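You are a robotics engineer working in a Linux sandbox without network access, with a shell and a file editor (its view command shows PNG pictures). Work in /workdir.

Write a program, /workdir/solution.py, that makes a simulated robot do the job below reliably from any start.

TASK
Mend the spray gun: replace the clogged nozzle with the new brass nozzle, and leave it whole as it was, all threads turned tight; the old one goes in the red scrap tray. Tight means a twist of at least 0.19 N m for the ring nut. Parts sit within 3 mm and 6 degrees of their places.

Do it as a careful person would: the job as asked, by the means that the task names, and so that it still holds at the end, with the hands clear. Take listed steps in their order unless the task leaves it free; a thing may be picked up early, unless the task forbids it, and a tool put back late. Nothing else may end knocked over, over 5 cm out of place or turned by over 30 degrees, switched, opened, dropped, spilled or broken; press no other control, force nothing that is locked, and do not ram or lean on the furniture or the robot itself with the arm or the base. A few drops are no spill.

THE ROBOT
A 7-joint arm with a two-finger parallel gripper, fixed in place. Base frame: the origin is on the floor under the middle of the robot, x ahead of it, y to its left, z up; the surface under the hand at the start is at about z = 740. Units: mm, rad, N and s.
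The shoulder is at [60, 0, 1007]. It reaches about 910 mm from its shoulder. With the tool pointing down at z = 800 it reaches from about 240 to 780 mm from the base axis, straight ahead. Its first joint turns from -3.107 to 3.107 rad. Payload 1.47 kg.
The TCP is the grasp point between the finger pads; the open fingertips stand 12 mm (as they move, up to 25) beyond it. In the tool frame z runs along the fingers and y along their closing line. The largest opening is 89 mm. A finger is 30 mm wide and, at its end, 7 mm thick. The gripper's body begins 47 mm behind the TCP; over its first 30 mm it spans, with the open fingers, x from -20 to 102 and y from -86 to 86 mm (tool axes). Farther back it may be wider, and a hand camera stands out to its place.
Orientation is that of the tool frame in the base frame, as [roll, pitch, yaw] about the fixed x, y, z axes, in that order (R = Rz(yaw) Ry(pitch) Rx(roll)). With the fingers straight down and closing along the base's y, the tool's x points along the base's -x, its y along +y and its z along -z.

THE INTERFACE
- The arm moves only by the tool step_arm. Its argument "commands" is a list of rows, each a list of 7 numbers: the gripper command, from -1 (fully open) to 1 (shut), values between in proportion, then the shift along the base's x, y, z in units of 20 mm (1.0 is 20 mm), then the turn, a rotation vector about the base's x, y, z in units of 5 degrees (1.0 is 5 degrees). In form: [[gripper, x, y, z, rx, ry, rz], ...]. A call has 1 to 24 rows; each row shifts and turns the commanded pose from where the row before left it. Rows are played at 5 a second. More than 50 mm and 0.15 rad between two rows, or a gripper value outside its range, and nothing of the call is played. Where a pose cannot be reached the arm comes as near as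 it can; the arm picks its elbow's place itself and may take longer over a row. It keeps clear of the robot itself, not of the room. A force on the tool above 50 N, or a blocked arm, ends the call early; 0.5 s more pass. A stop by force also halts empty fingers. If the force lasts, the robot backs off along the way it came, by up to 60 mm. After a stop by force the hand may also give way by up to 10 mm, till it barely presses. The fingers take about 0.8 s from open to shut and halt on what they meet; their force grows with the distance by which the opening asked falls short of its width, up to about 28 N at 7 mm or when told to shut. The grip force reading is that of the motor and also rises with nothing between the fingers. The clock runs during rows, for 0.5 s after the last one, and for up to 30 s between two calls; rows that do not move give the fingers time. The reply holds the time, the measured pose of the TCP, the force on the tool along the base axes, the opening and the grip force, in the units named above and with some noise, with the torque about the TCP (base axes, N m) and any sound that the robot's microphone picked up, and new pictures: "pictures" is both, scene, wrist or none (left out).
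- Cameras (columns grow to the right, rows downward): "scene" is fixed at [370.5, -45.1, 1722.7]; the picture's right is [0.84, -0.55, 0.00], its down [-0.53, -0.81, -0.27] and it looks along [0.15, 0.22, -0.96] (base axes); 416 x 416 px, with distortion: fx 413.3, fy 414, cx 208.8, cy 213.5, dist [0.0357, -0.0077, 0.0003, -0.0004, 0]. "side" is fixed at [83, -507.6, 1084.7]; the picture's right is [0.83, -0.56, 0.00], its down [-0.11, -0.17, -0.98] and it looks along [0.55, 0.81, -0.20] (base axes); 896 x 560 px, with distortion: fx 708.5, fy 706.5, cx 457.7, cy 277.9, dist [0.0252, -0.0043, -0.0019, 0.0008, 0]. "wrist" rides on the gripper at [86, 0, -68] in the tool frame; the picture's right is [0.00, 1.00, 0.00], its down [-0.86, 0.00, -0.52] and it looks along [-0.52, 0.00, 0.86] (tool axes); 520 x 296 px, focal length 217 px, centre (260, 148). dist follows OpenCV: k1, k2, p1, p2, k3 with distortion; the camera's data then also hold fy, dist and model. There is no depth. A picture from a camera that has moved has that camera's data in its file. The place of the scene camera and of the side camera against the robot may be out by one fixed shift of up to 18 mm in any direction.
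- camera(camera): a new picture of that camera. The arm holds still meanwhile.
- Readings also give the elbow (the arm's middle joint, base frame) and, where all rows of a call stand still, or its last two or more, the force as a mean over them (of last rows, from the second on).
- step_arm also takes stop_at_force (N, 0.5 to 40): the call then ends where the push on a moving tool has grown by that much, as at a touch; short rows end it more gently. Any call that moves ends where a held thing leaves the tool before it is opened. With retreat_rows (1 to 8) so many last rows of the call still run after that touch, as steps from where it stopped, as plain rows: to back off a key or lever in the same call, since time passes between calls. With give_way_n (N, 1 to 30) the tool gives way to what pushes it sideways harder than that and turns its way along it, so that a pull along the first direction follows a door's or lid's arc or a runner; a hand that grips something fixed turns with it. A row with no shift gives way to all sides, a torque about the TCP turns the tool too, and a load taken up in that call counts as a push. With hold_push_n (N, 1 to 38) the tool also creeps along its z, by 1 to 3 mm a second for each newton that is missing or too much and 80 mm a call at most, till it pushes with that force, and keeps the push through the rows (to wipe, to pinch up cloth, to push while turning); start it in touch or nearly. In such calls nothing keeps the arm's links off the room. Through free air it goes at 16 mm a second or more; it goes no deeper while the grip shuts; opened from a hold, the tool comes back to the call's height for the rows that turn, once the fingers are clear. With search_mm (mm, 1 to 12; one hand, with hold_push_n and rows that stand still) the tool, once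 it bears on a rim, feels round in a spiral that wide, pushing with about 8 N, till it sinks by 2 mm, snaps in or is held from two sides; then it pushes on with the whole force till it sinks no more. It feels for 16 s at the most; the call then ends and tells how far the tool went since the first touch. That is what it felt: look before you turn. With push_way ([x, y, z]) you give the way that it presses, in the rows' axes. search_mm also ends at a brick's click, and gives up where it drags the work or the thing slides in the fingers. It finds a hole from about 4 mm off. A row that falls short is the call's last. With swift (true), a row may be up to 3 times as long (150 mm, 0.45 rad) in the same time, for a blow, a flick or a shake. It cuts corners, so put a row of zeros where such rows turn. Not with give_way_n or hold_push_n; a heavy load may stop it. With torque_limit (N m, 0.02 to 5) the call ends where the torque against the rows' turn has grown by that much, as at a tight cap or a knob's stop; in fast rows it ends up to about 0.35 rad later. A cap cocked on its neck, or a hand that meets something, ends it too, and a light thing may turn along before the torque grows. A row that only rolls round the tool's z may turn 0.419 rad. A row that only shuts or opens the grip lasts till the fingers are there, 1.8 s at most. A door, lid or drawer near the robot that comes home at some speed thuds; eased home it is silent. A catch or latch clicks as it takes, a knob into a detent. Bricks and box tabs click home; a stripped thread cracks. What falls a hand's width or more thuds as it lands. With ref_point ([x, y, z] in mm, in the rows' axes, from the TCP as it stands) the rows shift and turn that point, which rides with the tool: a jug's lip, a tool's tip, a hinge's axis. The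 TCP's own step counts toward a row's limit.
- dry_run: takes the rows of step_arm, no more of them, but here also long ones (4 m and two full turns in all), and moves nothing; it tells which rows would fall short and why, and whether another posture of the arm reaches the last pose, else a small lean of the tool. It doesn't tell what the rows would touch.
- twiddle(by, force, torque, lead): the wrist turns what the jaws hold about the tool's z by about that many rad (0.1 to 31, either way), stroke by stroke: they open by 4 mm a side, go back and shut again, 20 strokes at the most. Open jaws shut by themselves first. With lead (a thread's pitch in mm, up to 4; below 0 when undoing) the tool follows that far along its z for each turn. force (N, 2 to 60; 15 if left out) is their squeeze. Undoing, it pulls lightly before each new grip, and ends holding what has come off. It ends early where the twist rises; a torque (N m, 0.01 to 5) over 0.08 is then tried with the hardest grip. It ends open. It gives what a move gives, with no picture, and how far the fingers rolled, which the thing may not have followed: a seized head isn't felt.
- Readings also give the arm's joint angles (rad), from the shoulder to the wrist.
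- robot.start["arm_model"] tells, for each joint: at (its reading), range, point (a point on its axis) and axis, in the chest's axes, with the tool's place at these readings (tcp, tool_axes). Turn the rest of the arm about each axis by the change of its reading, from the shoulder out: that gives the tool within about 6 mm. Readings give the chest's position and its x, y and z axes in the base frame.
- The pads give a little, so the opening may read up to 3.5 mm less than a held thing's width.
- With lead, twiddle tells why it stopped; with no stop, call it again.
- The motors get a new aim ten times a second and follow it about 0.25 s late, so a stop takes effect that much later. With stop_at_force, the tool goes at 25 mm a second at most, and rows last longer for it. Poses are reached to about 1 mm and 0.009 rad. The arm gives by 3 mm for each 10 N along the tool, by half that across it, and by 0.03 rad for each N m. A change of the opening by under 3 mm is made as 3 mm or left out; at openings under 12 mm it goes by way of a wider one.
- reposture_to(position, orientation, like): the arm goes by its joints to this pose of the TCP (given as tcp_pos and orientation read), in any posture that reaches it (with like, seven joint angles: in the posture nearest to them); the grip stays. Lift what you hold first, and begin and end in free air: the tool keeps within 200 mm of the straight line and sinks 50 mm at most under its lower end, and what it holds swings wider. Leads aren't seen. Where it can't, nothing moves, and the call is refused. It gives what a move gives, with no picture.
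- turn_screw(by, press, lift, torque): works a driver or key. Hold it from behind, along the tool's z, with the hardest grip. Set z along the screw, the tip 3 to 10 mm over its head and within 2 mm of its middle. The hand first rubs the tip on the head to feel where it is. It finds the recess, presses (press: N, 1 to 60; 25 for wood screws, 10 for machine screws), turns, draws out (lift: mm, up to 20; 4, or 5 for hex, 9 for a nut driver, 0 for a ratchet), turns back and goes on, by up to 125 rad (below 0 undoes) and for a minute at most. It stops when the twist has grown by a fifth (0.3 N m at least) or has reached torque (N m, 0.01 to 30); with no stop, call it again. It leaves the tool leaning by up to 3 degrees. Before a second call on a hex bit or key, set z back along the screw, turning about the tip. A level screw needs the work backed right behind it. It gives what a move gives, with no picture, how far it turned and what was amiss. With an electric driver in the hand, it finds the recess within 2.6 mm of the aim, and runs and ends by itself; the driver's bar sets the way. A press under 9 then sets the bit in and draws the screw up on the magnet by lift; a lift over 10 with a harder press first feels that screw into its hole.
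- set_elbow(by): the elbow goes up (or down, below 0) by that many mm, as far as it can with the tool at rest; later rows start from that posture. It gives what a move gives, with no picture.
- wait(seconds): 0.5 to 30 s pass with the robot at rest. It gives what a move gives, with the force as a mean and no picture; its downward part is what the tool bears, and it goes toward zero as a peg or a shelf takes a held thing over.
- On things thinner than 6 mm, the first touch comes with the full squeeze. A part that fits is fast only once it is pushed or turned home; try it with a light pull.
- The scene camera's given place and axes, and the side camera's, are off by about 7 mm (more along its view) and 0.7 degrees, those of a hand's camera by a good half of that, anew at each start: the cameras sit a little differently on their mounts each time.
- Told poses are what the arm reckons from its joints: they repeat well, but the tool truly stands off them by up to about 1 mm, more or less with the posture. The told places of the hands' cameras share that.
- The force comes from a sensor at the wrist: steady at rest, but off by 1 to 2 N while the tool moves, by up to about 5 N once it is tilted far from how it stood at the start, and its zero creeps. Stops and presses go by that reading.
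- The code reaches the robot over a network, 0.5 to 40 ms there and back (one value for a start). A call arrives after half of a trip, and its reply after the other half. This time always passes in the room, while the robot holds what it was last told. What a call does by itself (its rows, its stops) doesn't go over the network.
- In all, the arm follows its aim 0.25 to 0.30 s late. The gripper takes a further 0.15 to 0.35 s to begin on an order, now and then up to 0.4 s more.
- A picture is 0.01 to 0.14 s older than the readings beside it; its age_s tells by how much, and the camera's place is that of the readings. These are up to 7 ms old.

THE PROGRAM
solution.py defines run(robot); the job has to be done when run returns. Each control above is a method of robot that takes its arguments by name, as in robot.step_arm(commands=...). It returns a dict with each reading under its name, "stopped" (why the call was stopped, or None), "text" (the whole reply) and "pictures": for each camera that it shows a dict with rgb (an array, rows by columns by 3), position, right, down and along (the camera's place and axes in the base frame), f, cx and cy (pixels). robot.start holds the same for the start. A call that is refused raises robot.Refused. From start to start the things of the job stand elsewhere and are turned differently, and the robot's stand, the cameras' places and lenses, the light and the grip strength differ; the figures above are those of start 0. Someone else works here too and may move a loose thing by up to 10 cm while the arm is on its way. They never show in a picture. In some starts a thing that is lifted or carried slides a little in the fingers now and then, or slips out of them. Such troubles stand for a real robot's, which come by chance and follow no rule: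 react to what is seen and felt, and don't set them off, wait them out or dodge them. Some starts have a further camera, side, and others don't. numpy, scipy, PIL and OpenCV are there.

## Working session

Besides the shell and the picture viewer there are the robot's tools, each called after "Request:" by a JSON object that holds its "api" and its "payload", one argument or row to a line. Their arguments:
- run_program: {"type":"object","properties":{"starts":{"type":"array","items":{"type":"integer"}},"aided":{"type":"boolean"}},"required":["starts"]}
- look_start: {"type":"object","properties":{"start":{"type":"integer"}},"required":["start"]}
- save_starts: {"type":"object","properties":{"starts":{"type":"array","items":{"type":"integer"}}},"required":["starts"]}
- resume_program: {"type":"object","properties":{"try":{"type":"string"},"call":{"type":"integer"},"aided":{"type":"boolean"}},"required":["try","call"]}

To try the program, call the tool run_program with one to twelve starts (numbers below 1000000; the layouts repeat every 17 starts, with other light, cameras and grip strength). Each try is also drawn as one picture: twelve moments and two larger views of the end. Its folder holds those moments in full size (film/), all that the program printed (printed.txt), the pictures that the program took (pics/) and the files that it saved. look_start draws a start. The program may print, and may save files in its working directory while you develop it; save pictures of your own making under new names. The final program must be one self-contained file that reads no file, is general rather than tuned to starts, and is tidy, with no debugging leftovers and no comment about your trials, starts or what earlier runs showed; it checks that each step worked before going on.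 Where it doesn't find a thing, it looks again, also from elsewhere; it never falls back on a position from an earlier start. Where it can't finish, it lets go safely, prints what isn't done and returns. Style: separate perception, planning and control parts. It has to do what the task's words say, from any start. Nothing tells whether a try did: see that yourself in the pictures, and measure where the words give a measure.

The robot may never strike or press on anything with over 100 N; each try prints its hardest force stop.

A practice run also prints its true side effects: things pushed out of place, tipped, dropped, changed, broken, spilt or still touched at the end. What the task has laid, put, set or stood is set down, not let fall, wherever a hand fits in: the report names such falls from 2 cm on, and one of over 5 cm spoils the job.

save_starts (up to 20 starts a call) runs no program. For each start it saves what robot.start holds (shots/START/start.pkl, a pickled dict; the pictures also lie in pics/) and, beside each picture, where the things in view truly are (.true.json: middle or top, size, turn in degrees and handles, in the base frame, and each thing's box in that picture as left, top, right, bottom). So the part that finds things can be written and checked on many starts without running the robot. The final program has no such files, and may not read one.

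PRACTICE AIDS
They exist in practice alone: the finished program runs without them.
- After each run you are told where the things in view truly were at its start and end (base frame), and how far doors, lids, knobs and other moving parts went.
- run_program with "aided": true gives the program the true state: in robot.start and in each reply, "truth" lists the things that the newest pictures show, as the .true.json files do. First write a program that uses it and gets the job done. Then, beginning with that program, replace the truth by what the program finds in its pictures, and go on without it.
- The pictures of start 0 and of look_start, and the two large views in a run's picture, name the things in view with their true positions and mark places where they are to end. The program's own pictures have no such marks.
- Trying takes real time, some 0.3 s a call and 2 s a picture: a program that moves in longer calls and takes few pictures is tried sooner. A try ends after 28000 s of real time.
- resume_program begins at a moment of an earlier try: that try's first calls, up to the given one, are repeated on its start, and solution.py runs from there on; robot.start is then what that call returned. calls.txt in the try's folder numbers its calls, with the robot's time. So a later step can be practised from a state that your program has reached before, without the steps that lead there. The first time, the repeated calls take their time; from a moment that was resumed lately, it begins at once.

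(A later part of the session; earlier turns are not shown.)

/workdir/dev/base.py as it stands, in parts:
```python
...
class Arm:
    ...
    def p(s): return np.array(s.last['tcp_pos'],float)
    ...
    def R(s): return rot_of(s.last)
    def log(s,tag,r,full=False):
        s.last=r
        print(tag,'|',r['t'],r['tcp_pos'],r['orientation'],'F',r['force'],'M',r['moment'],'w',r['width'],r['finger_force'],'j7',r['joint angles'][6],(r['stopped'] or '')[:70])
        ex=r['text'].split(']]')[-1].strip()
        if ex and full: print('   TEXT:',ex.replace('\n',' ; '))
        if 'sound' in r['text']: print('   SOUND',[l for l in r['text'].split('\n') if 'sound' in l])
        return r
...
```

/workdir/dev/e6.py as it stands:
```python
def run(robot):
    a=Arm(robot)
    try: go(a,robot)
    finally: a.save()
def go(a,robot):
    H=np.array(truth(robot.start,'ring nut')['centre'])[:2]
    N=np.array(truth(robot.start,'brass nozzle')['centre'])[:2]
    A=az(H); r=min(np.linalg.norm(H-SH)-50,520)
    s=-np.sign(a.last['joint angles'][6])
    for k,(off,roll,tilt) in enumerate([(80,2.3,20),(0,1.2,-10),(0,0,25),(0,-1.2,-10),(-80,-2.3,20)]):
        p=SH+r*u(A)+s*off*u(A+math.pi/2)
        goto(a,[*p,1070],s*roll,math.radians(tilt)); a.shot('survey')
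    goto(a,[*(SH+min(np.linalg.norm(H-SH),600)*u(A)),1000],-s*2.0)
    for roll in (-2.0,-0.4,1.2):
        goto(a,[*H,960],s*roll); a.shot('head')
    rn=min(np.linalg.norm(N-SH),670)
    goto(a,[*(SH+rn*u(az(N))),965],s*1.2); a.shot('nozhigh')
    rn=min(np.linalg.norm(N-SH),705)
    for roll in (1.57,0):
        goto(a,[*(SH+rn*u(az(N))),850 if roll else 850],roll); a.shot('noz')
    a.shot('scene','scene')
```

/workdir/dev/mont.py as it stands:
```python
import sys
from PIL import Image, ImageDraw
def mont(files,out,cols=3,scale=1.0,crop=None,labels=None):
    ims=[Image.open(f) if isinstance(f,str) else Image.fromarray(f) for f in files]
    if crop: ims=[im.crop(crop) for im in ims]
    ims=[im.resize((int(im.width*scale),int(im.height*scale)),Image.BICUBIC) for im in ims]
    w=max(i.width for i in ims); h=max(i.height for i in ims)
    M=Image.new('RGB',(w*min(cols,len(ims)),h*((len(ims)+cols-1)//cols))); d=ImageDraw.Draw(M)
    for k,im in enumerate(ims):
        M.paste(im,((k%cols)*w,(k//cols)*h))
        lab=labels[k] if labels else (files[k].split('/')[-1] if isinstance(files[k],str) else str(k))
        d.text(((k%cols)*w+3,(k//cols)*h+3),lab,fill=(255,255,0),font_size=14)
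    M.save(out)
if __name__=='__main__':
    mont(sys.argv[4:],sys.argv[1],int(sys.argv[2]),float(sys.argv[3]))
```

Request:
{"api": "run_program", "payload": {
  "starts": [1,11],
  "aided": true
}}

```text
start 1: the program ran to its end; ended at 32 s after 24 calls; force stops 0; side effects: none; picture: runs/007_start1/film.png
truly, at the start (base frame, mm): plaster spray gun middle [428.0, -522.0, 818.0], turned -132.0 degrees; brass nozzle middle [567.0, -313.0, 758.0], turned -98.0 degrees; air cap middle [456.0, -492.0, 914.0], turned -132.0 degrees; ring nut middle [456.0, -492.0, 893.0], turned -132.0 degrees; clogged nozzle middle [456.0, -492.0, 902.0], turned -132.0 degrees; gun scrap top [123.0, -592.0, 744.0], turned -114.0 degrees
truly, at the end (base frame, mm): plaster spray gun middle [428.0, -522.0, 818.0], turned -132.0 degrees; brass nozzle middle [567.0, -313.0, 758.0], turned -98.0 degrees; air cap middle [456.0, -492.0, 914.0], turned -132.0 degrees; ring nut middle [456.0, -492.0, 893.0], turned -132.0 degrees; clogged nozzle middle [456.0, -492.0, 902.0], turned -132.0 degrees; gun scrap top [123.0, -592.0, 744.0], turned -114.0 degrees; spares board middle [511.0, -291.0, 751.0], turned -134.0 degrees; spray gun leaflet middle [589.0, -684.0, 873.0], turned -129.0 degrees
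goto | 1.8 [324.2, -454.8, 1069.3] [-3.141, -0.349, 2.943] F [-0.9, -0.4, 0.3] M [0.04, -0.12, -0.05] w 88.7 0.0 j7 2.41 
   err [ 0.5  0.4 -0.7] 0.006 [-1.0, 0.421, 0.103, 1.182, -0.272, 1.806, 2.41]
goto | 4.6 [386.2, -405.3, 1070.0] [3.142, 0.176, -2.094] F [-0.4, 0.2, -0.4] M [-0.01, -0.06, 0.0] w 88.7 0.0 j7 1.141 
   err [ 0.2 -0.2  0. ] 0.002 [-1.136, 0.213, 0.195, 1.484, 0.12, 1.524, 1.141]
goto | 7.4 [385.3, -404.9, 1070.4] [-3.138, -0.442, -0.894] F [1.0, -0.6, -0.2] M [0.09, 0.12, -0.02] w 88.7 0.0 j7 -0.058 
   err [-0.7  0.2  0.4] 0.007 [-1.162, -0.194, 0.25, 2.105, 0.08, 0.785, -0.058]
goto | 10.2 [386.0, -405.3, 1070.3] [-3.141, 0.174, 0.309] F [0.1, 0.0, 0.3] M [0.01, 0.02, -0.02] w 88.7 0.1 j7 -1.084 
   err [-0.  -0.2  0.3] 0.002 [-1.023, 0.213, 0.236, 1.482, -0.204, 1.534, -1.084]
goto | 12.9 [447.9, -355.1, 1070.0] [-3.142, -0.352, 1.558] F [-0.7, 0.2, 0.0] M [-0.02, -0.07, -0.03] w 88.7 0.1 j7 -2.295 
   err [-0.5 -0.2  0. ] 0.003 [-1.131, 0.445, 0.401, 1.18, 0.091, 1.787, -2.295]
goto | 14.7 [436.0, -467.7, 1000.1] [-3.138, -0.002, 1.106] F [0.0, 0.3, 0.3] M [-0.04, 0.01, 0.0] w 88.7 0.1 j7 -1.936 
   err [-0.2 -0.3  0.1] 0.004 [-1.075, 0.457, 0.246, 1.347, -0.11, 1.353, -1.936]
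goto | 15.9 [455.7, -492.1, 959.2] [-3.136, -0.002, 1.108] F [0.1, 0.3, -0.1] M [-0.03, 0.02, -0.01] w 88.7 0.1 j7 -1.929 
   err [-0.3 -0.1 -0.8] 0.006 [-1.049, 0.599, 0.232, 1.248, -0.134, 1.316, -1.929]
goto | 19.1 [455.4, -492.3, 959.8] [-3.14, -0.002, -0.49] F [0.5, -0.1, 0.0] M [0.02, 0.08, -0.01] w 88.7 0.0 j7 -0.419 
   err [-0.6 -0.3 -0.2] 0.004 [-0.864, 0.579, -0.045, 1.262, 0.03, 1.3, -0.419]
goto | 22.3 [455.0, -492.6, 959.5] [3.142, 0.0, -2.095] F [-0.1, 0.1, -0.1] M [-0.01, -0.02, 0.0] w 88.7 0.1 j7 1.112 
   err [-1.  -0.6 -0.5] 0.002 [-0.705, 0.595, -0.281, 1.258, 0.162, 1.309, 1.112]
goto | 24.3 [566.7, -312.5, 965.0] [-3.14, 0.001, -1.752] F [0.0, 0.1, 0.2] M [0.0, 0.02, 0.0] w 88.7 0.1 j7 1.152 
   err [-0.3  0.5  0. ] 0.002 [-0.421, 0.436, -0.171, 1.473, 0.079, 1.237, 1.152]
goto | 29.1 [566.5, -313.3, 848.3] [3.141, 0.003, 1.023] F [0.2, 0.1, -0.2] M [0.0, 0.05, 0.0] w 88.7 0.1 j7 -1.464 
   err [-0.5 -0.3 -1.7] 0.007 [-0.777, 0.559, 0.271, 1.646, -0.176, 0.962, -1.464]
goto | 32.3 [566.1, -313.6, 848.7] [-3.136, 0.003, -0.553] F [0.2, -0.2, 0.0] M [0.05, 0.03, -0.01] w 88.7 0.1 j7 -0.016 
   err [-0.9 -0.6 -1.3] 0.006 [-0.539, 0.541, -0.019, 1.648, 0.019, 0.955, -0.016]

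start 11: the program ran to its end; ended at 34 s after 24 calls; force stops 0; side effects: none; picture: runs/007_start11/film.png
truly, at the start (base frame, mm): plaster spray gun middle [727.0, 134.0, 818.0], turned -84.0 degrees; brass nozzle middle [614.0, 452.0, 751.0], turned 173.0 degrees; air cap middle [722.0, 174.0, 914.0], turned -84.0 degrees; ring nut middle [722.0, 174.0, 893.0], turned -84.0 degrees; clogged nozzle middle [722.0, 174.0, 902.0], turned -84.0 degrees; gun scrap top [647.0, -129.0, 744.0], turned -93.0 degrees
truly, at the end (base frame, mm): plaster spray gun middle [727.0, 134.0, 818.0], turned -84.0 degrees; brass nozzle middle [614.0, 452.0, 751.0], turned 173.0 degrees; air cap middle [722.0, 174.0, 914.0], turned -84.0 degrees; ring nut middle [722.0, 174.0, 893.0], turned -84.0 degrees; clogged nozzle middle [722.0, 174.0, 902.0], turned -84.0 degrees; gun scrap top [647.0, -129.0, 744.0], turned -93.0 degrees; spares board middle [605.0, 368.0, 751.0], turned -97.0 degrees
goto | 2.4 [583.7, 54.7, 1069.1] [3.136, -0.349, -2.196] F [-0.4, -0.1, 0.1] M [0.02, -0.06, 0.01] w 88.9 0.2 j7 1.92 
   err [ 0.4 -0.1 -0.9] 0.006 [-2.178, -0.827, 1.723, 1.152, 0.501, 1.883, 1.92]
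goto | 5.2 [562.8, 131.6, 1069.6] [-3.136, 0.173, -0.941] F [0.1, 0.2, 0.1] M [-0.03, 0.01, 0.0] w 88.9 0.0 j7 0.836 
   err [-0.1 -0.6 -0.4] 0.006 [-2.005, -0.456, 1.88, 1.461, 0.564, 1.648, 0.836]
goto | 7.9 [563.3, 131.9, 1069.3] [-3.141, -0.434, 0.258] F [0.0, 0.3, -0.3] M [-0.03, -0.02, -0.02] w 88.9 0.1 j7 0.449 
   err [ 0.4 -0.3 -0.7] 0.003 [-1.564, 0.497, 2.025, 2.061, -0.644, 0.937, 0.449]
goto | 10.7 [563.0, 131.8, 1069.5] [-3.136, 0.176, 1.458] F [-0.2, 0.2, 0.0] M [-0.02, -0.02, 0.01] w 88.9 0.1 j7 -0.749 
   err [ 0.1 -0.4 -0.5] 0.006 [-0.665, 0.604, 1.442, 1.431, -0.716, 1.745, -0.749]
goto | 13.5 [543.2, 208.6, 1069.1] [3.14, -0.347, 2.711] F [0.1, -0.2, 0.0] M [0.03, 0.0, -0.01] w 88.9 0.0 j7 -1.836 
   err [ 0.6 -1.  -0.9] 0.003 [-0.468, 0.949, 1.595, 1.147, -0.651, 1.941, -1.836]
goto | 15.2 [640.1, 151.0, 999.7] [3.141, 0.002, 2.257] F [0.2, 0.2, 0.1] M [-0.02, 0.03, 0.0] w 88.9 0.0 j7 -1.531 
   err [-0.2 -1.5 -0.3] 0.002 [-0.548, 0.916, 1.433, 1.302, -0.908, 1.628, -1.531]
goto | 16.8 [722.4, 173.1, 959.8] [3.142, 0.0, 2.259] F [0.0, -0.2, 0.1] M [0.03, 0.0, 0.0] w 88.9 0.0 j7 -1.735 
   err [ 0.4 -0.9 -0.2] 0.002 [-0.086, 1.121, 1.19, 0.656, -1.007, 1.714, -1.735]
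goto | 19.9 [722.4, 172.8, 960.0] [-3.14, 0.003, 0.658] F [-0.1, 0.1, -0.1] M [-0.01, -0.01, 0.0] w 88.9 0.0 j7 -0.155 
   err [ 0.4 -1.2  0. ] 0.004 [-0.065, 1.091, 1.082, 0.649, -0.908, 1.689, -0.155]
goto | 23.1 [722.0, 173.1, 960.0] [-3.142, 0.002, -0.941] F [-0.1, 0.0, -0.2] M [0.0, -0.02, 0.01] w 88.9 0.1 j7 1.426 
   err [ 0.  -0.9  0. ] 0.003 [-0.054, 1.045, 0.949, 0.681, -0.782, 1.644, 1.426]
goto | 25.6 [579.4, 422.7, 964.6] [3.14, 0.0, -0.513] F [0.2, 0.2, 0.1] M [-0.03, 0.03, -0.01] w 88.9 0.1 j7 1.492 
   err [ 0.3 -0.9 -0.4] 0.003 [0.255, 1.0, 1.065, 0.859, -0.827, 1.618, 1.492]
goto | 30.4 [607.4, 444.7, 848.1] [-3.138, 0.002, 2.257] F [-0.1, 0.2, -0.1] M [-0.02, -0.01, -0.01] w 88.9 0.0 j7 -1.274 
   err [ 1.1 -1.  -1.9] 0.005 [0.314, 1.283, 1.18, 0.735, -1.091, 1.539, -1.274]
goto | 33.5 [607.3, 444.7, 848.7] [3.14, 0.002, 0.686] F [0.1, 0.3, -0.1] M [-0.05, 0.01, -0.01] w 88.9 0.1 j7 0.29 
   err [ 1.  -1.  -1.3] 0.003 [0.318, 1.262, 1.129, 0.744, -1.04, 1.52, 0.29]
```

```bash
cd /workdir; for r in runs/007* runs/008*; do echo $r; grep -E "err|stop|short" $r/printed.txt | cut -c1-200; done
```

```text
runs/007_start1
   err [ 0.5  0.4 -0.7] 0.006 [-1.0, 0.421, 0.103, 1.182, -0.272, 1.806, 2.41]
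   err [ 0.2 -0.2  0. ] 0.002 [-1.136, 0.213, 0.195, 1.484, 0.12, 1.524, 1.141]
   err [-0.7  0.2  0.4] 0.007 [-1.162, -0.194, 0.25, 2.105, 0.08, 0.785, -0.058]
   err [-0.  -0.2  0.3] 0.002 [-1.023, 0.213, 0.236, 1.482, -0.204, 1.534, -1.084]
   err [-0.5 -0.2  0. ] 0.003 [-1.131, 0.445, 0.401, 1.18, 0.091, 1.787, -2.295]
   err [-0.2 -0.3  0.1] 0.004 [-1.075, 0.457, 0.246, 1.347, -0.11, 1.353, -1.936]
   err [-0.3 -0.1 -0.8] 0.006 [-1.049, 0.599, 0.232, 1.248, -0.134, 1.316, -1.929]
   err [-0.6 -0.3 -0.2] 0.004 [-0.864, 0.579, -0.045, 1.262, 0.03, 1.3, -0.419]
   err [-1.  -0.6 -0.5] 0.002 [-0.705, 0.595, -0.281, 1.258, 0.162, 1.309, 1.112]
   err [-0.3  0.5  0. ] 0.002 [-0.421, 0.436, -0.171, 1.473, 0.079, 1.237, 1.152]
   err [-0.5 -0.3 -1.7] 0.007 [-0.777, 0.559, 0.271, 1.646, -0.176, 0.962, -1.464]
   err [-0.9 -0.6 -1.3] 0.006 [-0.539, 0.541, -0.019, 1.648, 0.019, 0.955, -0.016]
runs/007_start11
   err [ 0.4 -0.1 -0.9] 0.006 [-2.178, -0.827, 1.723, 1.152, 0.501, 1.883, 1.92]
   err [-0.1 -0.6 -0.4] 0.006 [-2.005, -0.456, 1.88, 1.461, 0.564, 1.648, 0.836]
   err [ 0.4 -0.3 -0.7] 0.003 [-1.564, 0.497, 2.025, 2.061, -0.644, 0.937, 0.449]
   err [ 0.1 -0.4 -0.5] 0.006 [-0.665, 0.604, 1.442, 1.431, -0.716, 1.745, -0.749]
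   err [ 0.6 -1.  -0.9] 0.003 [-0.468, 0.949, 1.595, 1.147, -0.651, 1.941, -1.836]
   err [-0.2 -1.5 -0.3] 0.002 [-0.548, 0.916, 1.433, 1.302, -0.908, 1.628, -1.531]
   err [ 0.4 -0.9 -0.2] 0.002 [-0.086, 1.121, 1.19, 0.656, -1.007, 1.714, -1.735]
   err [ 0.4 -1.2  0. ] 0.004 [-0.065, 1.091, 1.082, 0.649, -0.908, 1.689, -0.155]
   err [ 0.  -0.9  0. ] 0.003 [-0.054, 1.045, 0.949, 0.681, -0.782, 1.644, 1.426]
   err [ 0.3 -0.9 -0.4] 0.003 [0.255, 1.0, 1.065, 0.859, -0.827, 1.618, 1.492]
   err [ 1.1 -1.  -1.9] 0.005 [0.314, 1.283, 1.18, 0.735, -1.091, 1.539, -1.274]
   err [ 1.  -1.  -1.3] 0.003 [0.318, 1.262, 1.129, 0.744, -1.04, 1.52, 0.29]
runs/008*grep: runs/008*/printed.txt: No such file or directory
```

```bash
cd /workdir && cat > dev/quiet.py <<'EOF'
_LOG=open('log.txt','w')
def print(*a):
    _LOG.write(' '.join(str(x) for x in a)+'\n'); _LOG.flush()
EOF
sed -i 's/^    H=np.array(truth(robot.start,.ring nut.)/    a.log("elbow",robot.set_elbow(by=150),True); a.sync(); print(robot.start["joint angles"],robot.start["elbow"],a.last["joint angles"],a.last["elbow"])\n&/' dev/e6.py; cat dev/quiet.py dev/base.py dev/e6.py > solution.py
```

```text
(no output)
```

Request:
{"api": "run_program", "payload": {
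  "starts": [0,2,3,5,6,9,12,13],
  "aided": true
}}

```text
start 0: the program ran to its end; ended at 29 s after 25 calls; force stops 0; side effects: none; picture: runs/008_start0/film.png
truly, at the start (base frame, mm): plaster spray gun middle [517.0, 159.0, 818.0], turned -79.0 degrees; brass nozzle middle [545.0, 429.0, 758.0], turned 88.0 degrees; air cap middle [510.0, 198.0, 914.0], turned -79.0 degrees; ring nut middle [510.0, 198.0, 893.0], turned -79.0 degrees; clogged nozzle middle [510.0, 198.0, 902.0], turned -79.0 degrees; gun scrap top [587.0, -76.0, 744.0], turned -80.0 degrees
truly, at the end (base frame, mm): plaster spray gun middle [517.0, 159.0, 818.0], turned -79.0 degrees; brass nozzle middle [545.0, 429.0, 758.0], turned 88.0 degrees; air cap middle [510.0, 198.0, 914.0], turned -79.0 degrees; ring nut middle [510.0, 198.0, 893.0], turned -79.0 degrees; clogged nozzle middle [510.0, 198.0, 902.0], turned -79.0 degrees; gun scrap top [587.0, -76.0, 744.0], turned -80.0 degrees; spares board middle [577.0, 365.0, 751.0], turned -85.0 degrees; spray gun leaflet middle [882.0, 157.0, 873.0], turned -85.0 degrees

start 2: the program ran to its end; ended at 31 s after 25 calls; force stops 0; side effects: none; picture: runs/008_start2/film.png
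truly, at the start (base frame, mm): plaster spray gun middle [592.0, 417.0, 818.0], turned -45.0 degrees; brass nozzle middle [394.0, 462.0, 758.0], turned 15.0 degrees; air cap middle [563.0, 445.0, 914.0], turned -45.0 degrees; ring nut middle [563.0, 445.0, 893.0], turned -45.0 degrees; clogged nozzle middle [563.0, 445.0, 902.0], turned -45.0 degrees; gun scrap top [691.0, 156.0, 744.0], turned -17.0 degrees
truly, at the end (base frame, mm): plaster spray gun middle [592.0, 417.0, 818.0], turned -45.0 degrees; brass nozzle middle [394.0, 462.0, 758.0], turned 15.0 degrees; air cap middle [563.0, 445.0, 914.0], turned -45.0 degrees; ring nut middle [563.0, 445.0, 893.0], turned -45.0 degrees; clogged nozzle middle [563.0, 445.0, 902.0], turned -45.0 degrees; gun scrap top [691.0, 156.0, 744.0], turned -17.0 degrees; spares board middle [360.0, 533.0, 751.0], turned -35.0 degrees; spray gun leaflet middle [777.0, 566.0, 873.0], turned -45.0 degrees; red scrap tray middle [691.0, 156.0, 752.0], turned -17.0 degrees

start 3: the program ran to its end; ended at 30 s after 25 calls; force stops 0; side effects: none; picture: runs/008_start3/film.png
truly, at the start (base frame, mm): plaster spray gun middle [525.0, 132.0, 818.0], turned -69.0 degrees; brass nozzle middle [559.0, 345.0, 768.0], turned 34.0 degrees; air cap middle [511.0, 170.0, 914.0], turned -69.0 degrees; ring nut middle [511.0, 170.0, 893.0], turned -69.0 degrees; clogged nozzle middle [511.0, 170.0, 902.0], turned -69.0 degrees; gun scrap top [596.0, -131.0, 744.0], turned -88.0 degrees
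truly, at the end (base frame, mm): plaster spray gun middle [525.0, 132.0, 818.0], turned -69.0 degrees; brass nozzle middle [559.0, 345.0, 768.0], turned 34.0 degrees; air cap middle [511.0, 170.0, 914.0], turned -69.0 degrees; ring nut middle [511.0, 170.0, 893.0], turned -69.0 degrees; clogged nozzle middle [511.0, 170.0, 902.0], turned -69.0 degrees; gun scrap top [596.0, -131.0, 744.0], turned -88.0 degrees; spares board middle [574.0, 402.0, 751.0], turned -73.0 degrees; spray gun leaflet middle [863.0, 151.0, 873.0], turned -96.0 degrees

start 5: the program ran to its end; ended at 34 s after 25 calls; force stops 0; side effects: none; picture: runs/008_start5/film.png
truly, at the start (base frame, mm): plaster spray gun middle [498.0, -182.0, 818.0], turned -160.0 degrees; brass nozzle middle [638.0, 50.0, 751.0], turned -102.0 degrees; air cap middle [536.0, -168.0, 914.0], turned -160.0 degrees; ring nut middle [536.0, -168.0, 893.0], turned -160.0 degrees; clogged nozzle middle [536.0, -168.0, 902.0], turned -160.0 degrees; gun scrap top [555.0, -435.0, 744.0], turned -90.0 degrees
truly, at the end (base frame, mm): plaster spray gun middle [498.0, -182.0, 818.0], turned -160.0 degrees; brass nozzle middle [638.0, 50.0, 751.0], turned -102.0 degrees; air cap middle [536.0, -168.0, 914.0], turned -160.0 degrees; ring nut middle [536.0, -168.0, 893.0], turned -160.0 degrees; clogged nozzle middle [536.0, -168.0, 902.0], turned -160.0 degrees; gun scrap top [555.0, -435.0, 744.0], turned -90.0 degrees; spares board middle [578.0, 65.0, 751.0], turned -99.0 degrees; spray gun leaflet middle [894.0, -232.0, 873.0], turned -87.0 degrees

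start 6: the program ran to its end; ended at 31 s after 25 calls; force stops 0; side effects: none; picture: runs/008_start6/film.png
truly, at the start (base frame, mm): plaster spray gun middle [640.0, 231.0, 818.0], turned -123.0 degrees; brass nozzle middle [555.0, 459.0, 758.0], turned -75.0 degrees; air cap middle [662.0, 265.0, 914.0], turned -123.0 degrees; ring nut middle [662.0, 265.0, 893.0], turned -123.0 degrees; clogged nozzle middle [662.0, 265.0, 902.0], turned -123.0 degrees; gun scrap top [569.0, 29.0, 744.0], turned -90.0 degrees; red scrap tray middle [569.0, 29.0, 752.0], turned -90.0 degrees
truly, at the end (base frame, mm): plaster spray gun middle [640.0, 231.0, 818.0], turned -123.0 degrees; brass nozzle middle [555.0, 459.0, 758.0], turned -75.0 degrees; air cap middle [662.0, 265.0, 914.0], turned -123.0 degrees; ring nut middle [662.0, 265.0, 893.0], turned -123.0 degrees; clogged nozzle middle [662.0, 265.0, 902.0], turned -123.0 degrees; gun scrap top [569.0, 29.0, 744.0], turned -90.0 degrees; spares board middle [584.0, 504.0, 751.0], turned -56.0 degrees; spray gun leaflet middle [876.0, 217.0, 873.0], turned -87.0 degrees; red scrap tray middle [569.0, 29.0, 752.0], turned -90.0 degrees

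start 9: the program ran to its end; ended at 31 s after 25 calls; force stops 0; side effects: none; picture: runs/008_start9/film.png
truly, at the start (base frame, mm): plaster spray gun middle [648.0, -35.0, 818.0], turned -74.0 degrees; brass nozzle middle [714.0, 207.0, 751.0], turned -97.0 degrees; air cap middle [636.0, 4.0, 914.0], turned -74.0 degrees; ring nut middle [636.0, 4.0, 893.0], turned -74.0 degrees; clogged nozzle middle [636.0, 4.0, 902.0], turned -74.0 degrees; gun scrap top [610.0, -290.0, 744.0], turned -61.0 degrees
truly, at the end (base frame, mm): plaster spray gun middle [648.0, -35.0, 818.0], turned -74.0 degrees; brass nozzle middle [714.0, 207.0, 751.0], turned -97.0 degrees; air cap middle [636.0, 4.0, 914.0], turned -74.0 degrees; ring nut middle [636.0, 4.0, 893.0], turned -74.0 degrees; clogged nozzle middle [636.0, 4.0, 902.0], turned -74.0 degrees; gun scrap top [610.0, -290.0, 744.0], turned -61.0 degrees; spares board middle [636.0, 200.0, 751.0], turned -102.0 degrees; spray gun leaflet middle [885.0, -157.0, 873.0], turned -81.0 degrees

start 12: the program ran to its end; ended at 31 s after 25 calls; force stops 0; side effects: none; picture: runs/008_start12/film.png
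truly, at the start (base frame, mm): plaster spray gun middle [572.0, 149.0, 818.0], turned -69.0 degrees; brass nozzle middle [615.0, 436.0, 767.0], turned 94.0 degrees; air cap middle [557.0, 187.0, 914.0], turned -69.0 degrees; ring nut middle [557.0, 187.0, 893.0], turned -69.0 degrees; clogged nozzle middle [557.0, 187.0, 902.0], turned -69.0 degrees; gun scrap top [533.0, -62.0, 744.0], turned -77.0 degrees; red scrap tray middle [533.0, -62.0, 752.0], turned -77.0 degrees
truly, at the end (base frame, mm): plaster spray gun middle [572.0, 149.0, 818.0], turned -69.0 degrees; brass nozzle middle [615.0, 436.0, 767.0], turned 94.0 degrees; air cap middle [557.0, 187.0, 914.0], turned -69.0 degrees; ring nut middle [557.0, 187.0, 893.0], turned -69.0 degrees; clogged nozzle middle [557.0, 187.0, 902.0], turned -69.0 degrees; gun scrap top [533.0, -62.0, 744.0], turned -77.0 degrees; spares board middle [573.0, 389.0, 751.0], turned -94.0 degrees; spray gun leaflet middle [814.0, 61.0, 873.0], turned -82.0 degrees

start 13: the program ran to its end; ended at 29 s after 25 calls; force stops 0; side effects: none; picture: runs/008_start13/film.png
truly, at the start (base frame, mm): plaster spray gun middle [568.0, 190.0, 818.0], turned -52.0 degrees; brass nozzle middle [539.0, 408.0, 751.0], turned 115.0 degrees; air cap middle [543.0, 222.0, 914.0], turned -52.0 degrees; ring nut middle [543.0, 222.0, 893.0], turned -52.0 degrees; clogged nozzle middle [543.0, 222.0, 902.0], turned -52.0 degrees; gun scrap top [603.0, -14.0, 744.0], turned -83.0 degrees
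truly, at the end (base frame, mm): plaster spray gun middle [568.0, 190.0, 818.0], turned -52.0 degrees; brass nozzle middle [539.0, 408.0, 751.0], turned 115.0 degrees; air cap middle [543.0, 222.0, 914.0], turned -52.0 degrees; ring nut middle [543.0, 222.0, 893.0], turned -52.0 degrees; clogged nozzle middle [543.0, 222.0, 902.0], turned -52.0 degrees; gun scrap top [603.0, -14.0, 744.0], turned -83.0 degrees; spares board middle [600.0, 442.0, 751.0], turned -68.0 degrees; spray gun leaflet middle [866.0, 161.0, 873.0], turned -82.0 degrees; red scrap tray middle [603.0, -14.0, 752.0], turned -83.0 degrees
```

```bash
cd /workdir; for r in runs/008*; do grep -A2 "^elbow" $r/log.txt | tail -2 | cut -c1-220; done; python3 -c "
import sys,pickle; sys.path.insert(0,'dev')
from mont import mont
ims=[];labs=[]
for r,ks in (('007_start1',(0,2,5,6,9,10)),('008_start6',(0,2,5,6,9,10))):
    S=pickle.load(open(f'runs/{r}/shots.pkl','rb'))
    for k in ks: ims.append(S[k]['pic']['rgb']); labs.append(f'{r} {k}')
mont(ims,'/tmp/a.png',3,1,labels=labs)"
```

```text
[1.274, -0.452, -0.63, 1.911, -0.26, 1.604, -2.456] [63.1, -95.1, 1288.9] [1.096, -0.405, -0.51, 1.915, -0.194, 1.585, -2.522] [48.9, -77.0, 1293.9]
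goto | 2.6 [432.8, 251.3, 1069.9] [3.14, -0.349, 2.895] F [0.1, 0.0, -0.3] M [0.01, 0.02, 0.0] w 88.9 0.0 j7 -2.492 
[1.304, -0.951, -0.721, 2.086, -0.586, 1.82, -2.471] [36.9, -216.9, 1209.0] [0.506, -0.604, -0.358, 2.133, -0.201, 1.585, -2.937] [-41.2, -77.0, 1276.0]
goto | 3.7 [481.5, 244.3, 1069.9] [-3.141, -0.351, 2.826] F [-0.3, -0.7, 0.5] M [0.1, -0.08, -0.02] w 88.8 0.1 j7 -2.452 
[1.285, -0.442, -0.681, 1.876, -0.272, 1.616, -2.503] [67.0, -93.9, 1288.9] [1.1, -0.389, -0.559, 1.881, -0.202, 1.595, -2.573] [53.0, -75.0, 1295.0]
goto | 2.7 [464.1, 273.9, 1069.9] [3.14, -0.348, 2.894] F [0.1, 0.2, 0.3] M [-0.04, -0.01, 0.02] w 88.8 0.2 j7 -2.529 
[1.175, -0.869, -0.778, 2.105, -0.571, 1.71, -2.623] [17.2, -198.0, 1225.0] [0.511, -0.56, -0.442, 2.142, -0.229, 1.517, -2.998] [-30.1, -76.0, 1280.0]
goto | 4.5 [395.8, 404.5, 1069.7] [-3.141, -0.347, -3.11] F [-0.1, 0.0, 0.1] M [0.01, -0.02, -0.01] w 88.7 0.0 j7 -2.396 
[1.412, -0.773, -0.71, 1.901, -0.492, 1.843, -2.426] [66.0, -179.1, 1244.0] [0.496, -0.482, -0.239, 1.936, -0.11, 1.676, -2.871] [-14.1, -54.0, 1290.2]
goto | 3.6 [435.7, 227.2, 1070.5] [3.14, -0.349, 2.845] F [0.3, -0.2, 0.3] M [0.02, 0.03, 0.0] w 88.8 0.0 j7 -2.443 
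[-1.216, -0.204, 0.005, 1.777, 0.002, 1.569, 1.93] [58.1, 7.0, 1305.0] [-1.216, -0.204, 0.005, 1.777, 0.002, 1.569, 1.93] [58.1, 7.0, 1305.0]
goto | 3.4 [463.0, -225.6, 1070.3] [-3.14, -0.347, -2.813] F [0.0, 0.1, -0.2] M [-0.02, 0.0, 0.01] w 88.9 0.1 j7 2.478 
[1.461, -0.693, -0.897, 1.97, -0.524, 1.639, -2.485] [83.0, -165.9, 1252.9] [0.611, -0.363, -0.372, 2.002, -0.129, 1.482, -2.866] [22.9, -48.9, 1298.2]
goto | 3.5 [503.8, 283.2, 1069.1] [3.142, -0.353, 2.873] F [-0.1, 0.2, 0.2] M [-0.03, -0.03, 0.01] w 88.8 0.1 j7 -2.454 
[0.84, -0.169, 0.012, 1.819, 0.002, 1.492, -2.292] [60.9, 2.1, 1305.1] [0.84, -0.169, 0.012, 1.819, 0.002, 1.492, -2.292] [60.9, 2.1, 1305.1]
goto | 3.6 [578.7, 82.7, 1070.2] [-3.14, -0.351, 2.457] F [0.6, 0.3, 0.1] M [-0.04, 0.07, 0.02] w 88.8 0.1 j7 -2.473 
```

View /tmp/a.png

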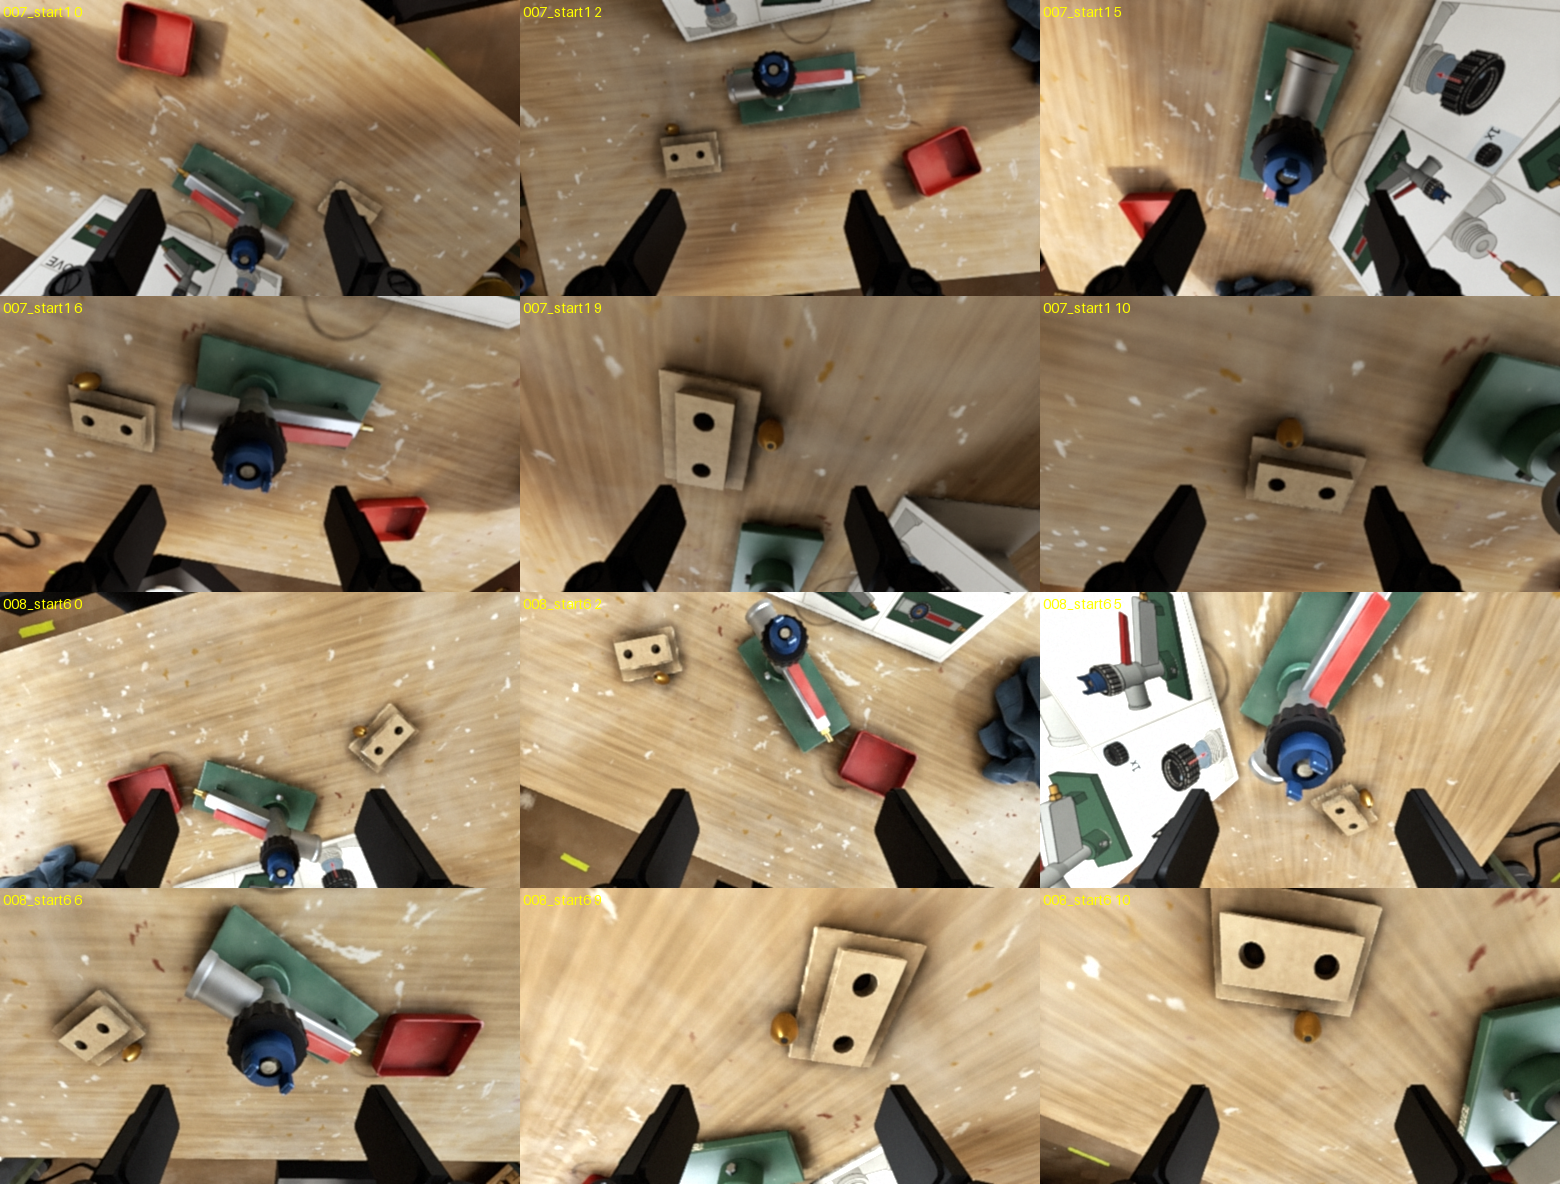

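```bash
mkdir -p /workdir/src && cd /workdir && cat > src/00_head.py <<'EOF'
"""Mend the spray gun: swap its clogged nozzle for the new brass one.

The head comes apart from the top: ring nut (threaded), air cap (loose), nozzle
(a plain stem in a bore).  All places come from the cameras.  The hand camera is
first calibrated on the bench top; solid models of the parts are then fitted to
its pictures.  Units are mm, rad, N and N m, in the robot's base frame.

Parts of this file: geometry, models, perception, planning, control, the job.
"""
import itertools
import math
from dataclasses import dataclass

import cv2
import numpy as np
from scipy import ndimage, optimize
from scipy.spatial.transform import Rotation

# ============================================================================
# Geometry
# ============================================================================

UP = np.array([0.0, 0.0, 1.0])


class Trouble(Exception):
    """A step can't be finished."""


def wrap(angle, period=2 * math.pi):
    return (angle + period / 2) % period - period / 2


def unit(vector):
    return vector / np.maximum(np.linalg.norm(vector, axis=-1, keepdims=True), 1e-9)


def heading(angle):
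    return np.array([math.cos(angle), math.sin(angle), 0.0])


def bearing(vector):
    return math.atan2(vector[1], vector[0])


def turn(rotvec):
    return cv2.Rodrigues(np.asarray(rotvec, float))[0]


def rotvec_of(matrix):
    return Rotation.from_matrix(matrix).as_rotvec()


def at_height(point, z):
    return np.array([point[0], point[1], z], float)


def flat_distance(a, b):
    return math.hypot(a[0] - b[0], a[1] - b[1])


@dataclass
class Pose:
    """A frame: its origin p and the matrix R whose columns are its axes."""
    p: np.ndarray
    R: np.ndarray

    @staticmethod
    def upright(p, yaw=0.0):
        return Pose(np.array(p, float), turn(yaw * UP))

    def apply(self, points):
        return np.asarray(points, float) @ self.R.T + self.p

    def undo(self, points):
        return (np.asarray(points, float) - self.p) @ self.R

    def __mul__(self, other):
        return Pose(self.apply(other.p), self.R @ other.R)

    def inverse(self):
        return Pose(-self.p @ self.R, self.R.T)

    def shifted(self, offset):
        return Pose(self.p + offset, self.R)

    @property
    def yaw(self):
        return bearing(self.R[:, 0])

    @property
    def axis(self):
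        return self.R[:, 2]

    @property
    def lean(self):
        """The angle between the frame's z axis and the vertical."""
        return math.acos(np.clip(self.R[2, 2], -1, 1))


def tool_axes(yaw, tilt=0.0):
    """Fingers down and the camera's side towards `yaw`; `tilt` raises the camera's side."""
    return turn(yaw * UP) @ np.diag([1.0, -1.0, -1.0]) @ turn([0.0, tilt, 0.0])


def yaw_and_tilt(axes):
    yaw = math.atan2(axes[0, 1], -axes[1, 1])
    return yaw, math.atan2(axes[:, 2] @ heading(yaw), -axes[2, 2])


EOF
cat > src/20_view.py <<'EOF'
# ============================================================================
# Perception
# ============================================================================

class View:
    """A picture with its camera.  `mount` corrects the told place of the hand camera."""

    def __init__(self, picture, tool=None, width=None):
        self.rgb = np.asarray(picture["rgb"], np.float32)[..., :3]
        axes = np.column_stack([picture[k] for k in ("right", "down", "along")]).astype(float)
        self.told = Pose(np.array(picture["position"], float), Rotation.from_matrix(axes).as_matrix())
        self.camera = self.told
        self.focal = np.array([picture["f"], picture.get("fy", picture["f"])], float)
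        self.centre = np.array([picture["cx"], picture["cy"]], float) - 0.5
        self.radial = np.array(picture.get("dist", (0.0, 0.0)), float)[:2]
        self.size = np.array(self.rgb.shape[1::-1])
        self.tool, self.width = tool, width
        self.colours = Colours(self.rgb)

    def remount(self, mount):
        self.camera = self.told * mount
        return self

    def project(self, points):
        local = self.camera.undo(points)
        xy = local[..., :2] / np.maximum(local[..., 2:], 1.0)
        if self.radial.any():
            r2 = np.minimum((xy ** 2).sum(-1, keepdims=True), 2.0)
            xy = xy * (1 + self.radial[0] * r2 + self.radial[1] * r2 ** 2)
        return xy * self.focal + self.centre

    def rays(self, pixels):
        xy = (np.asarray(pixels, float) - self.centre) / self.focal
        r2 = (xy ** 2).sum(-1, keepdims=True)
        xy = xy / (1 + self.radial[0] * r2 + self.radial[1] * r2 ** 2)
        return np.concatenate([xy, np.ones_like(r2)], -1) @ self.camera.R.T

    def on_level(self, pixels, z):
        """Where the pixels' rays meet the level plane at height z."""
        rays = self.rays(pixels)
        return self.camera.p + rays * (z - self.camera.p[2]) / np.minimum(rays[..., 2:], -0.02)

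    def shows(self, pixels, margin=2):
        return ((pixels >= margin) & (pixels <= self.size - 1 - margin)).all(-1)


def sample(image, pixels):
    """Bilinear values of an image at an array of pixels; zero outside it."""
    flat = np.asarray(pixels, np.float32).reshape(-1, 2)
    count = len(flat)
    rows = np.resize(flat, (count // 1024 + 1, 1024, 2)) if count > 1024 else flat[None]
    values = cv2.remap(image, rows, None, cv2.INTER_LINEAR, borderMode=cv2.BORDER_CONSTANT)
    return values.reshape((-1,) + image.shape[2:])[:count].reshape(pixels.shape[:-1] + image.shape[2:])


def disc(radius):
    return cv2.getStructuringElement(cv2.MORPH_ELLIPSE, (2 * radius + 1, 2 * radius + 1))


def opened(mask, radius):
    return cv2.morphologyEx(mask.astype(np.uint8), cv2.MORPH_OPEN, disc(radius)) > 0


def grown(mask, radius):
    return cv2.dilate(mask.astype(np.uint8), disc(radius)) > 0


def ramp(value, low, high):
    return np.clip((value - low) / (high - low), 0, 1).astype(np.float32)


class Colours:
    """Soft colour classes (0 to 1) of a picture, relative to the bench's wood in it."""

    def __init__(self, rgb):
        self.log = np.log(cv2.GaussianBlur(rgb, (0, 0), 0.7) + 10)
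        red, green, blue = np.moveaxis(self.log, -1, 0)
        warm, yellow, light = red - green, green - blue, self.log.mean(-1)
        likely = (warm > 0.02) & (warm < 0.45) & (yellow > 0.12) & (yellow < 0.65) & (light > 4.2)
        if likely.mean() < 0.02:
            likely = np.ones_like(likely)
        warm, yellow, light = (c - np.median(c[likely]) for c in (warm, yellow, light))
        self.green = ramp(warm, -0.25, -0.40) * ramp(yellow, -0.42, -0.32)
        self.blue = ramp(yellow, -0.48, -0.64) * ramp(warm, -0.25, -0.42)
        self.red = ramp(warm, 0.28, 0.48) * ramp(yellow, 0.05, -0.10)
        self.brass = ramp(yellow, 0.14, 0.36) * ramp(warm, -0.22, -0.12)
        self.black = ramp(light, -0.85, -1.25) * (1 - self.blue) * (1 - self.brass) * (1 - self.red)
        self.wood = (ramp(np.abs(warm), 0.22, 0.14) * ramp(yellow, -0.24, -0.16)
                     * ramp(yellow, 0.32, 0.22) * ramp(light, -1.0, -0.75))


EOF
cat > src/21_calib.py <<'EOF'
class Chart:
    """A square grid on a level plane, on which pictures are laid out flat."""

    def __init__(self, centre, span, cell):
        self.cell, self.count = cell, int(span / cell)
        self.corner = np.array(centre[:2], float) - span / 2
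        steps = np.arange(self.count) * cell
        self.xy = np.stack(np.meshgrid(self.corner[0] + steps, self.corner[1] + steps), -1)

    def points(self, cells, z):
        xy = self.corner + np.asarray(cells, float) * self.cell
        return np.concatenate([xy, np.full(xy.shape[:-1] + (1,), z)], -1)

    def cells(self, points):
        return (np.asarray(points, float)[..., :2] - self.corner) / self.cell

    def lay_out(self, view, images, z):
        pixels = view.project(np.dstack([self.xy, np.full(self.xy.shape[:2], z)])).astype(np.float32)
        return [cv2.remap(np.asarray(image, np.float32), pixels, None, cv2.INTER_LINEAR) for image in images]


def bench_mask(view):
    """Pixels of bare wood, with the paint spots on it."""
    return ~opened(view.colours.wood < 0.5, 4) & ~opened(view.colours.black > 0.5, 2)


def grain_matches(views, chart, level, reach):
    """Spots of the bench top seen twice: rows of view, view, pixel, pixel."""
    half, flats = 13, []
    for view in views:
        grain, bench = chart.lay_out(view, [view.colours.log[..., 1:].mean(-1), bench_mask(view)], level)
        grain = cv2.GaussianBlur(grain, (0, 0), 0.8) - cv2.GaussianBlur(grain, (0, 0), 5)
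        near = np.linalg.norm(chart.xy - view.camera.p[:2], axis=-1) < 1.3 * (view.camera.p[2] - level)
        usable = cv2.erode(((bench > 0.9) & near).astype(np.uint8), np.ones((2 * half + 5,) * 2, np.uint8))
        usable = np.pad(usable[40:-40, 40:-40], 40)
        spots = cv2.goodFeaturesToTrack(grain, 250, 0.005, 14, mask=usable, blockSize=9)
        flats.append((grain, usable, [] if spots is None else spots.reshape(-1, 2).astype(int)))
    rows = []
    for i, j in itertools.permutations(range(len(views)), 2):
        for x, y in [spot for spot in flats[i][2] if flats[j][1][spot[1], spot[0]]][:40]:
            patch = flats[i][0][y - half:y + half + 1, x - half:x + half + 1]
            area = flats[j][0][y - half - reach:y + half + reach + 1, x - half - reach:x + half + reach + 1]
            likeness = cv2.matchTemplate(area, patch, cv2.TM_CCOEFF_NORMED)
            _, best, _, (u, v) = cv2.minMaxLoc(likeness)
            if best < 0.75 or min(u, v) == 0 or max(u, v) == 2 * reach:
                continue
            peak = likeness[v - 1:v + 2, u - 1:u + 2]
            slope = np.array([peak[1, 2] - peak[1, 0], peak[2, 1] - peak[0, 1]]) / 2
            mixed = (peak[2, 2] + peak[0, 0] - peak[0, 2] - peak[2, 0]) / 4
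            curve = np.array([[peak[1, 2] + peak[1, 0] - 2 * best, mixed],
                              [mixed, peak[2, 1] + peak[0, 1] - 2 * best]])
            if np.linalg.eigvalsh(curve)[1] > -0.02:
                continue
            found = np.array([x + u - reach, y + v - reach]) - np.linalg.solve(curve, slope)
            rows.append([i, j, *views[i].project(chart.points([x, y], level)),
                         *views[j].project(chart.points(found, level))])
    return np.array(rows).reshape(-1, 6)


def calibrate(views, centre, level):
    """The hand camera's mount and the bench's height that make all pictures agree on the bench top.

    Also returns points that were found to lie on the bench.
    """
    chart = Chart(centre, 1200, 1.25)
    spread = np.array([5.0, 5.0, 5.0, 0.01, 0.01, 0.01, 15.0])
    state = np.zeros(7)

    def apply(x):
        mount = Pose(x[:3], turn(x[3:6]))
        for view in views:
            view.remount(mount)
        return mount, level + x[6]

    def both_ends(x, rows):
        z = apply(x)[1]
        ends = np.zeros((2, len(rows), 3))
        for k, view in enumerate(views):
            for side in (0, 1):
                mine = rows[:, side] == k
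                ends[side, mine] = view.on_level(rows[mine, 2 + 2 * side:4 + 2 * side], z)
        return ends

    def misfit(x, rows):
        first, second = both_ends(x, rows)
        return np.concatenate([(first - second)[:, :2].ravel(), 0.3 * x / spread])

    for reach, softness in ((20, 2.0), (5, 0.5)):
        rows = grain_matches(views, chart, apply(state)[1], reach)
        if len(rows) < 40:
            raise Trouble("too little of the bench top is in view")
        state = optimize.least_squares(misfit, state, args=(rows,), x_scale=spread,
                                       loss="cauchy", f_scale=softness).x
    first, second = both_ends(state, rows)
    agree = np.linalg.norm(first - second, axis=1) < 1.2
    if agree.sum() < 40 or agree.mean() < 0.5:
        raise Trouble("the pictures of the bench top don't agree")
    return *apply(state), first[agree]


EOF
cat > dev/lib.py <<'EOF'
import glob,pickle,sys,os,time,json
sys.path.insert(0,'/workdir/dev')
from mont import mont
for _f in sorted(glob.glob('/workdir/src/*.py')):
    exec(compile(open(_f).read(),_f,'exec'))
def view_of(s):
    r=s['read']
    if s['cam']!='wrist': return View(s['pic'])
    return View(s['pic'],Pose(np.array(r['tcp_pos'],float),Rotation.from_euler('xyz',r['orientation']).as_matrix()),r['width'])
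def load(run): return pickle.load(open(f'/workdir/runs/{run}/shots.pkl','rb'))
def tru(S,name):
    for s in (S if isinstance(S,list) else [S]):
        for t in s['truth'] or []:
            if t['name']==name: return t
SURVEYS=[os.path.basename(p) for p in sorted(glob.glob('/workdir/runs/00[78]_*'))]
np.set_printoptions(precision=2,suppress=True,linewidth=170)
EOF
cat > dev/t_calib.py <<'EOF'
from lib import *
out={}
for run in SURVEYS:
    S=load(run); H=tru(S,'ring nut')['centre']
    V=[view_of(s) for s in S if s['cam']=='wrist']
    for n in (5,8,11):
        t=time.time(); m,z,pts=calibrate(V[:n],H,740.)
        print(run,n,m.p,np.degrees(rotvec_of(m.R)),round(z,2),len(pts),round(time.time()-t,1))
        out[run,n]=(m.p,m.R,z,pts)
pickle.dump(out,open('/workdir/dev/calib.pkl','wb'))
EOF
cd dev && python3 t_calib.py
```

```text
007_start1 5 [ 8.3   0.14 -4.39] [ 0.07  0.01 -0.35] 739.94 562 1.0
007_start1 8 [ 8.52 -0.1  -4.45] [ 0.04 -0.01 -0.31] 740.09 1457 1.7
007_start1 11 [ 8.57 -0.21 -4.7 ] [ 0.02 -0.02 -0.31] 740.2 2134 2.5
007_start11 5 [-0.98  5.36  0.4 ] [0.12 0.01 0.14] 742.46 624 0.9
007_start11 8 [-1.1   5.19  0.07] [0.15 0.03 0.14] 740.33 1314 1.6
007_start11 11 [-0.98  5.1   0.16] [0.14 0.01 0.14] 740.09 1698 2.3
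008_start0 5 [ 1.95 -1.56  1.66] [ 0.25 -0.13  0.38] 739.17 575 0.9
008_start0 8 [ 2.12 -1.64  1.72] [ 0.24 -0.15  0.38] 739.44 1419 1.7
008_start0 11 [ 2.06 -1.65  1.73] [ 0.23 -0.14  0.4 ] 739.81 2047 2.5
008_start12 5 [ 0.28 -2.3   0.79] [-0.38 -0.14  0.39] 738.84 593 0.9
008_start12 8 [ 0.47 -1.96  0.98] [-0.36 -0.17  0.39] 740.01 1257 1.7
008_start12 11 [ 0.41 -2.12  1.05] [-0.39 -0.16  0.4 ] 740.32 1698 2.4
008_start13 5 [ 1.22  0.42 -1.52] [-0.07 -0.01 -0.07] 740.72 600 0.9
008_start13 8 [ 1.12  0.15 -1.63] [-0.1   0.01 -0.08] 740.4 1355 1.7
008_start13 11 [ 0.86  0.19 -1.63] [-0.09  0.04 -0.06] 740.14 1800 2.5
008_start2 5 [ 2.27 -1.52  6.84] [0.19 0.05 0.07] 740.69 608 1.0
008_start2 8 [ 2.32 -1.55  6.93] [0.19 0.04 0.1 ] 740.64 1407 1.8
008_start2 11 [ 2.36 -1.55  6.93] [0.2  0.03 0.12] 740.52 2284 2.7
008_start3 5 [-1.55 -3.65 -3.19] [-0.07 -0.6   0.22] 739.9 655 1.0
008_start3 8 [-1.48 -3.89 -3.14] [-0.1  -0.61  0.23] 740.17 1642 1.9
008_start3 11 [-1.34 -3.9  -3.16] [-0.11 -0.62  0.23] 740.66 2434 2.8
008_start5 5 [ 0.21  1.42 -6.31] [-0.28  0.18  0.37] 741.01 561 0.9
008_start5 8 [ 0.2   1.24 -6.42] [-0.3   0.18  0.37] 740.96 1285 1.8
008_start5 11 [ 0.16  1.41 -6.43] [-0.29  0.18  0.38] 741.24 2036 2.7
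008_start6 5 [-3.06 -0.41  7.16] [ 0.13 -0.16  0.09] 739.12 638 1.0
008_start6 8 [-3.07 -0.33  7.29] [ 0.13 -0.15  0.04] 739.46 1319 1.7
008_start6 11 [-3.15 -0.69  7.43] [ 0.09 -0.14  0.04] 739.3 1887 2.6
008_start9 5 [-2.44  1.83 -0.75] [-0.27 -0.    0.37] 741.1 586 1.0
008_start9 8 [-2.42  1.71 -0.92] [-0.28 -0.    0.37] 740.44 1276 1.7
008_start9 11 [-2.39  1.66 -0.95] [-0.28 -0.    0.37] 740.49 1836 2.6
```

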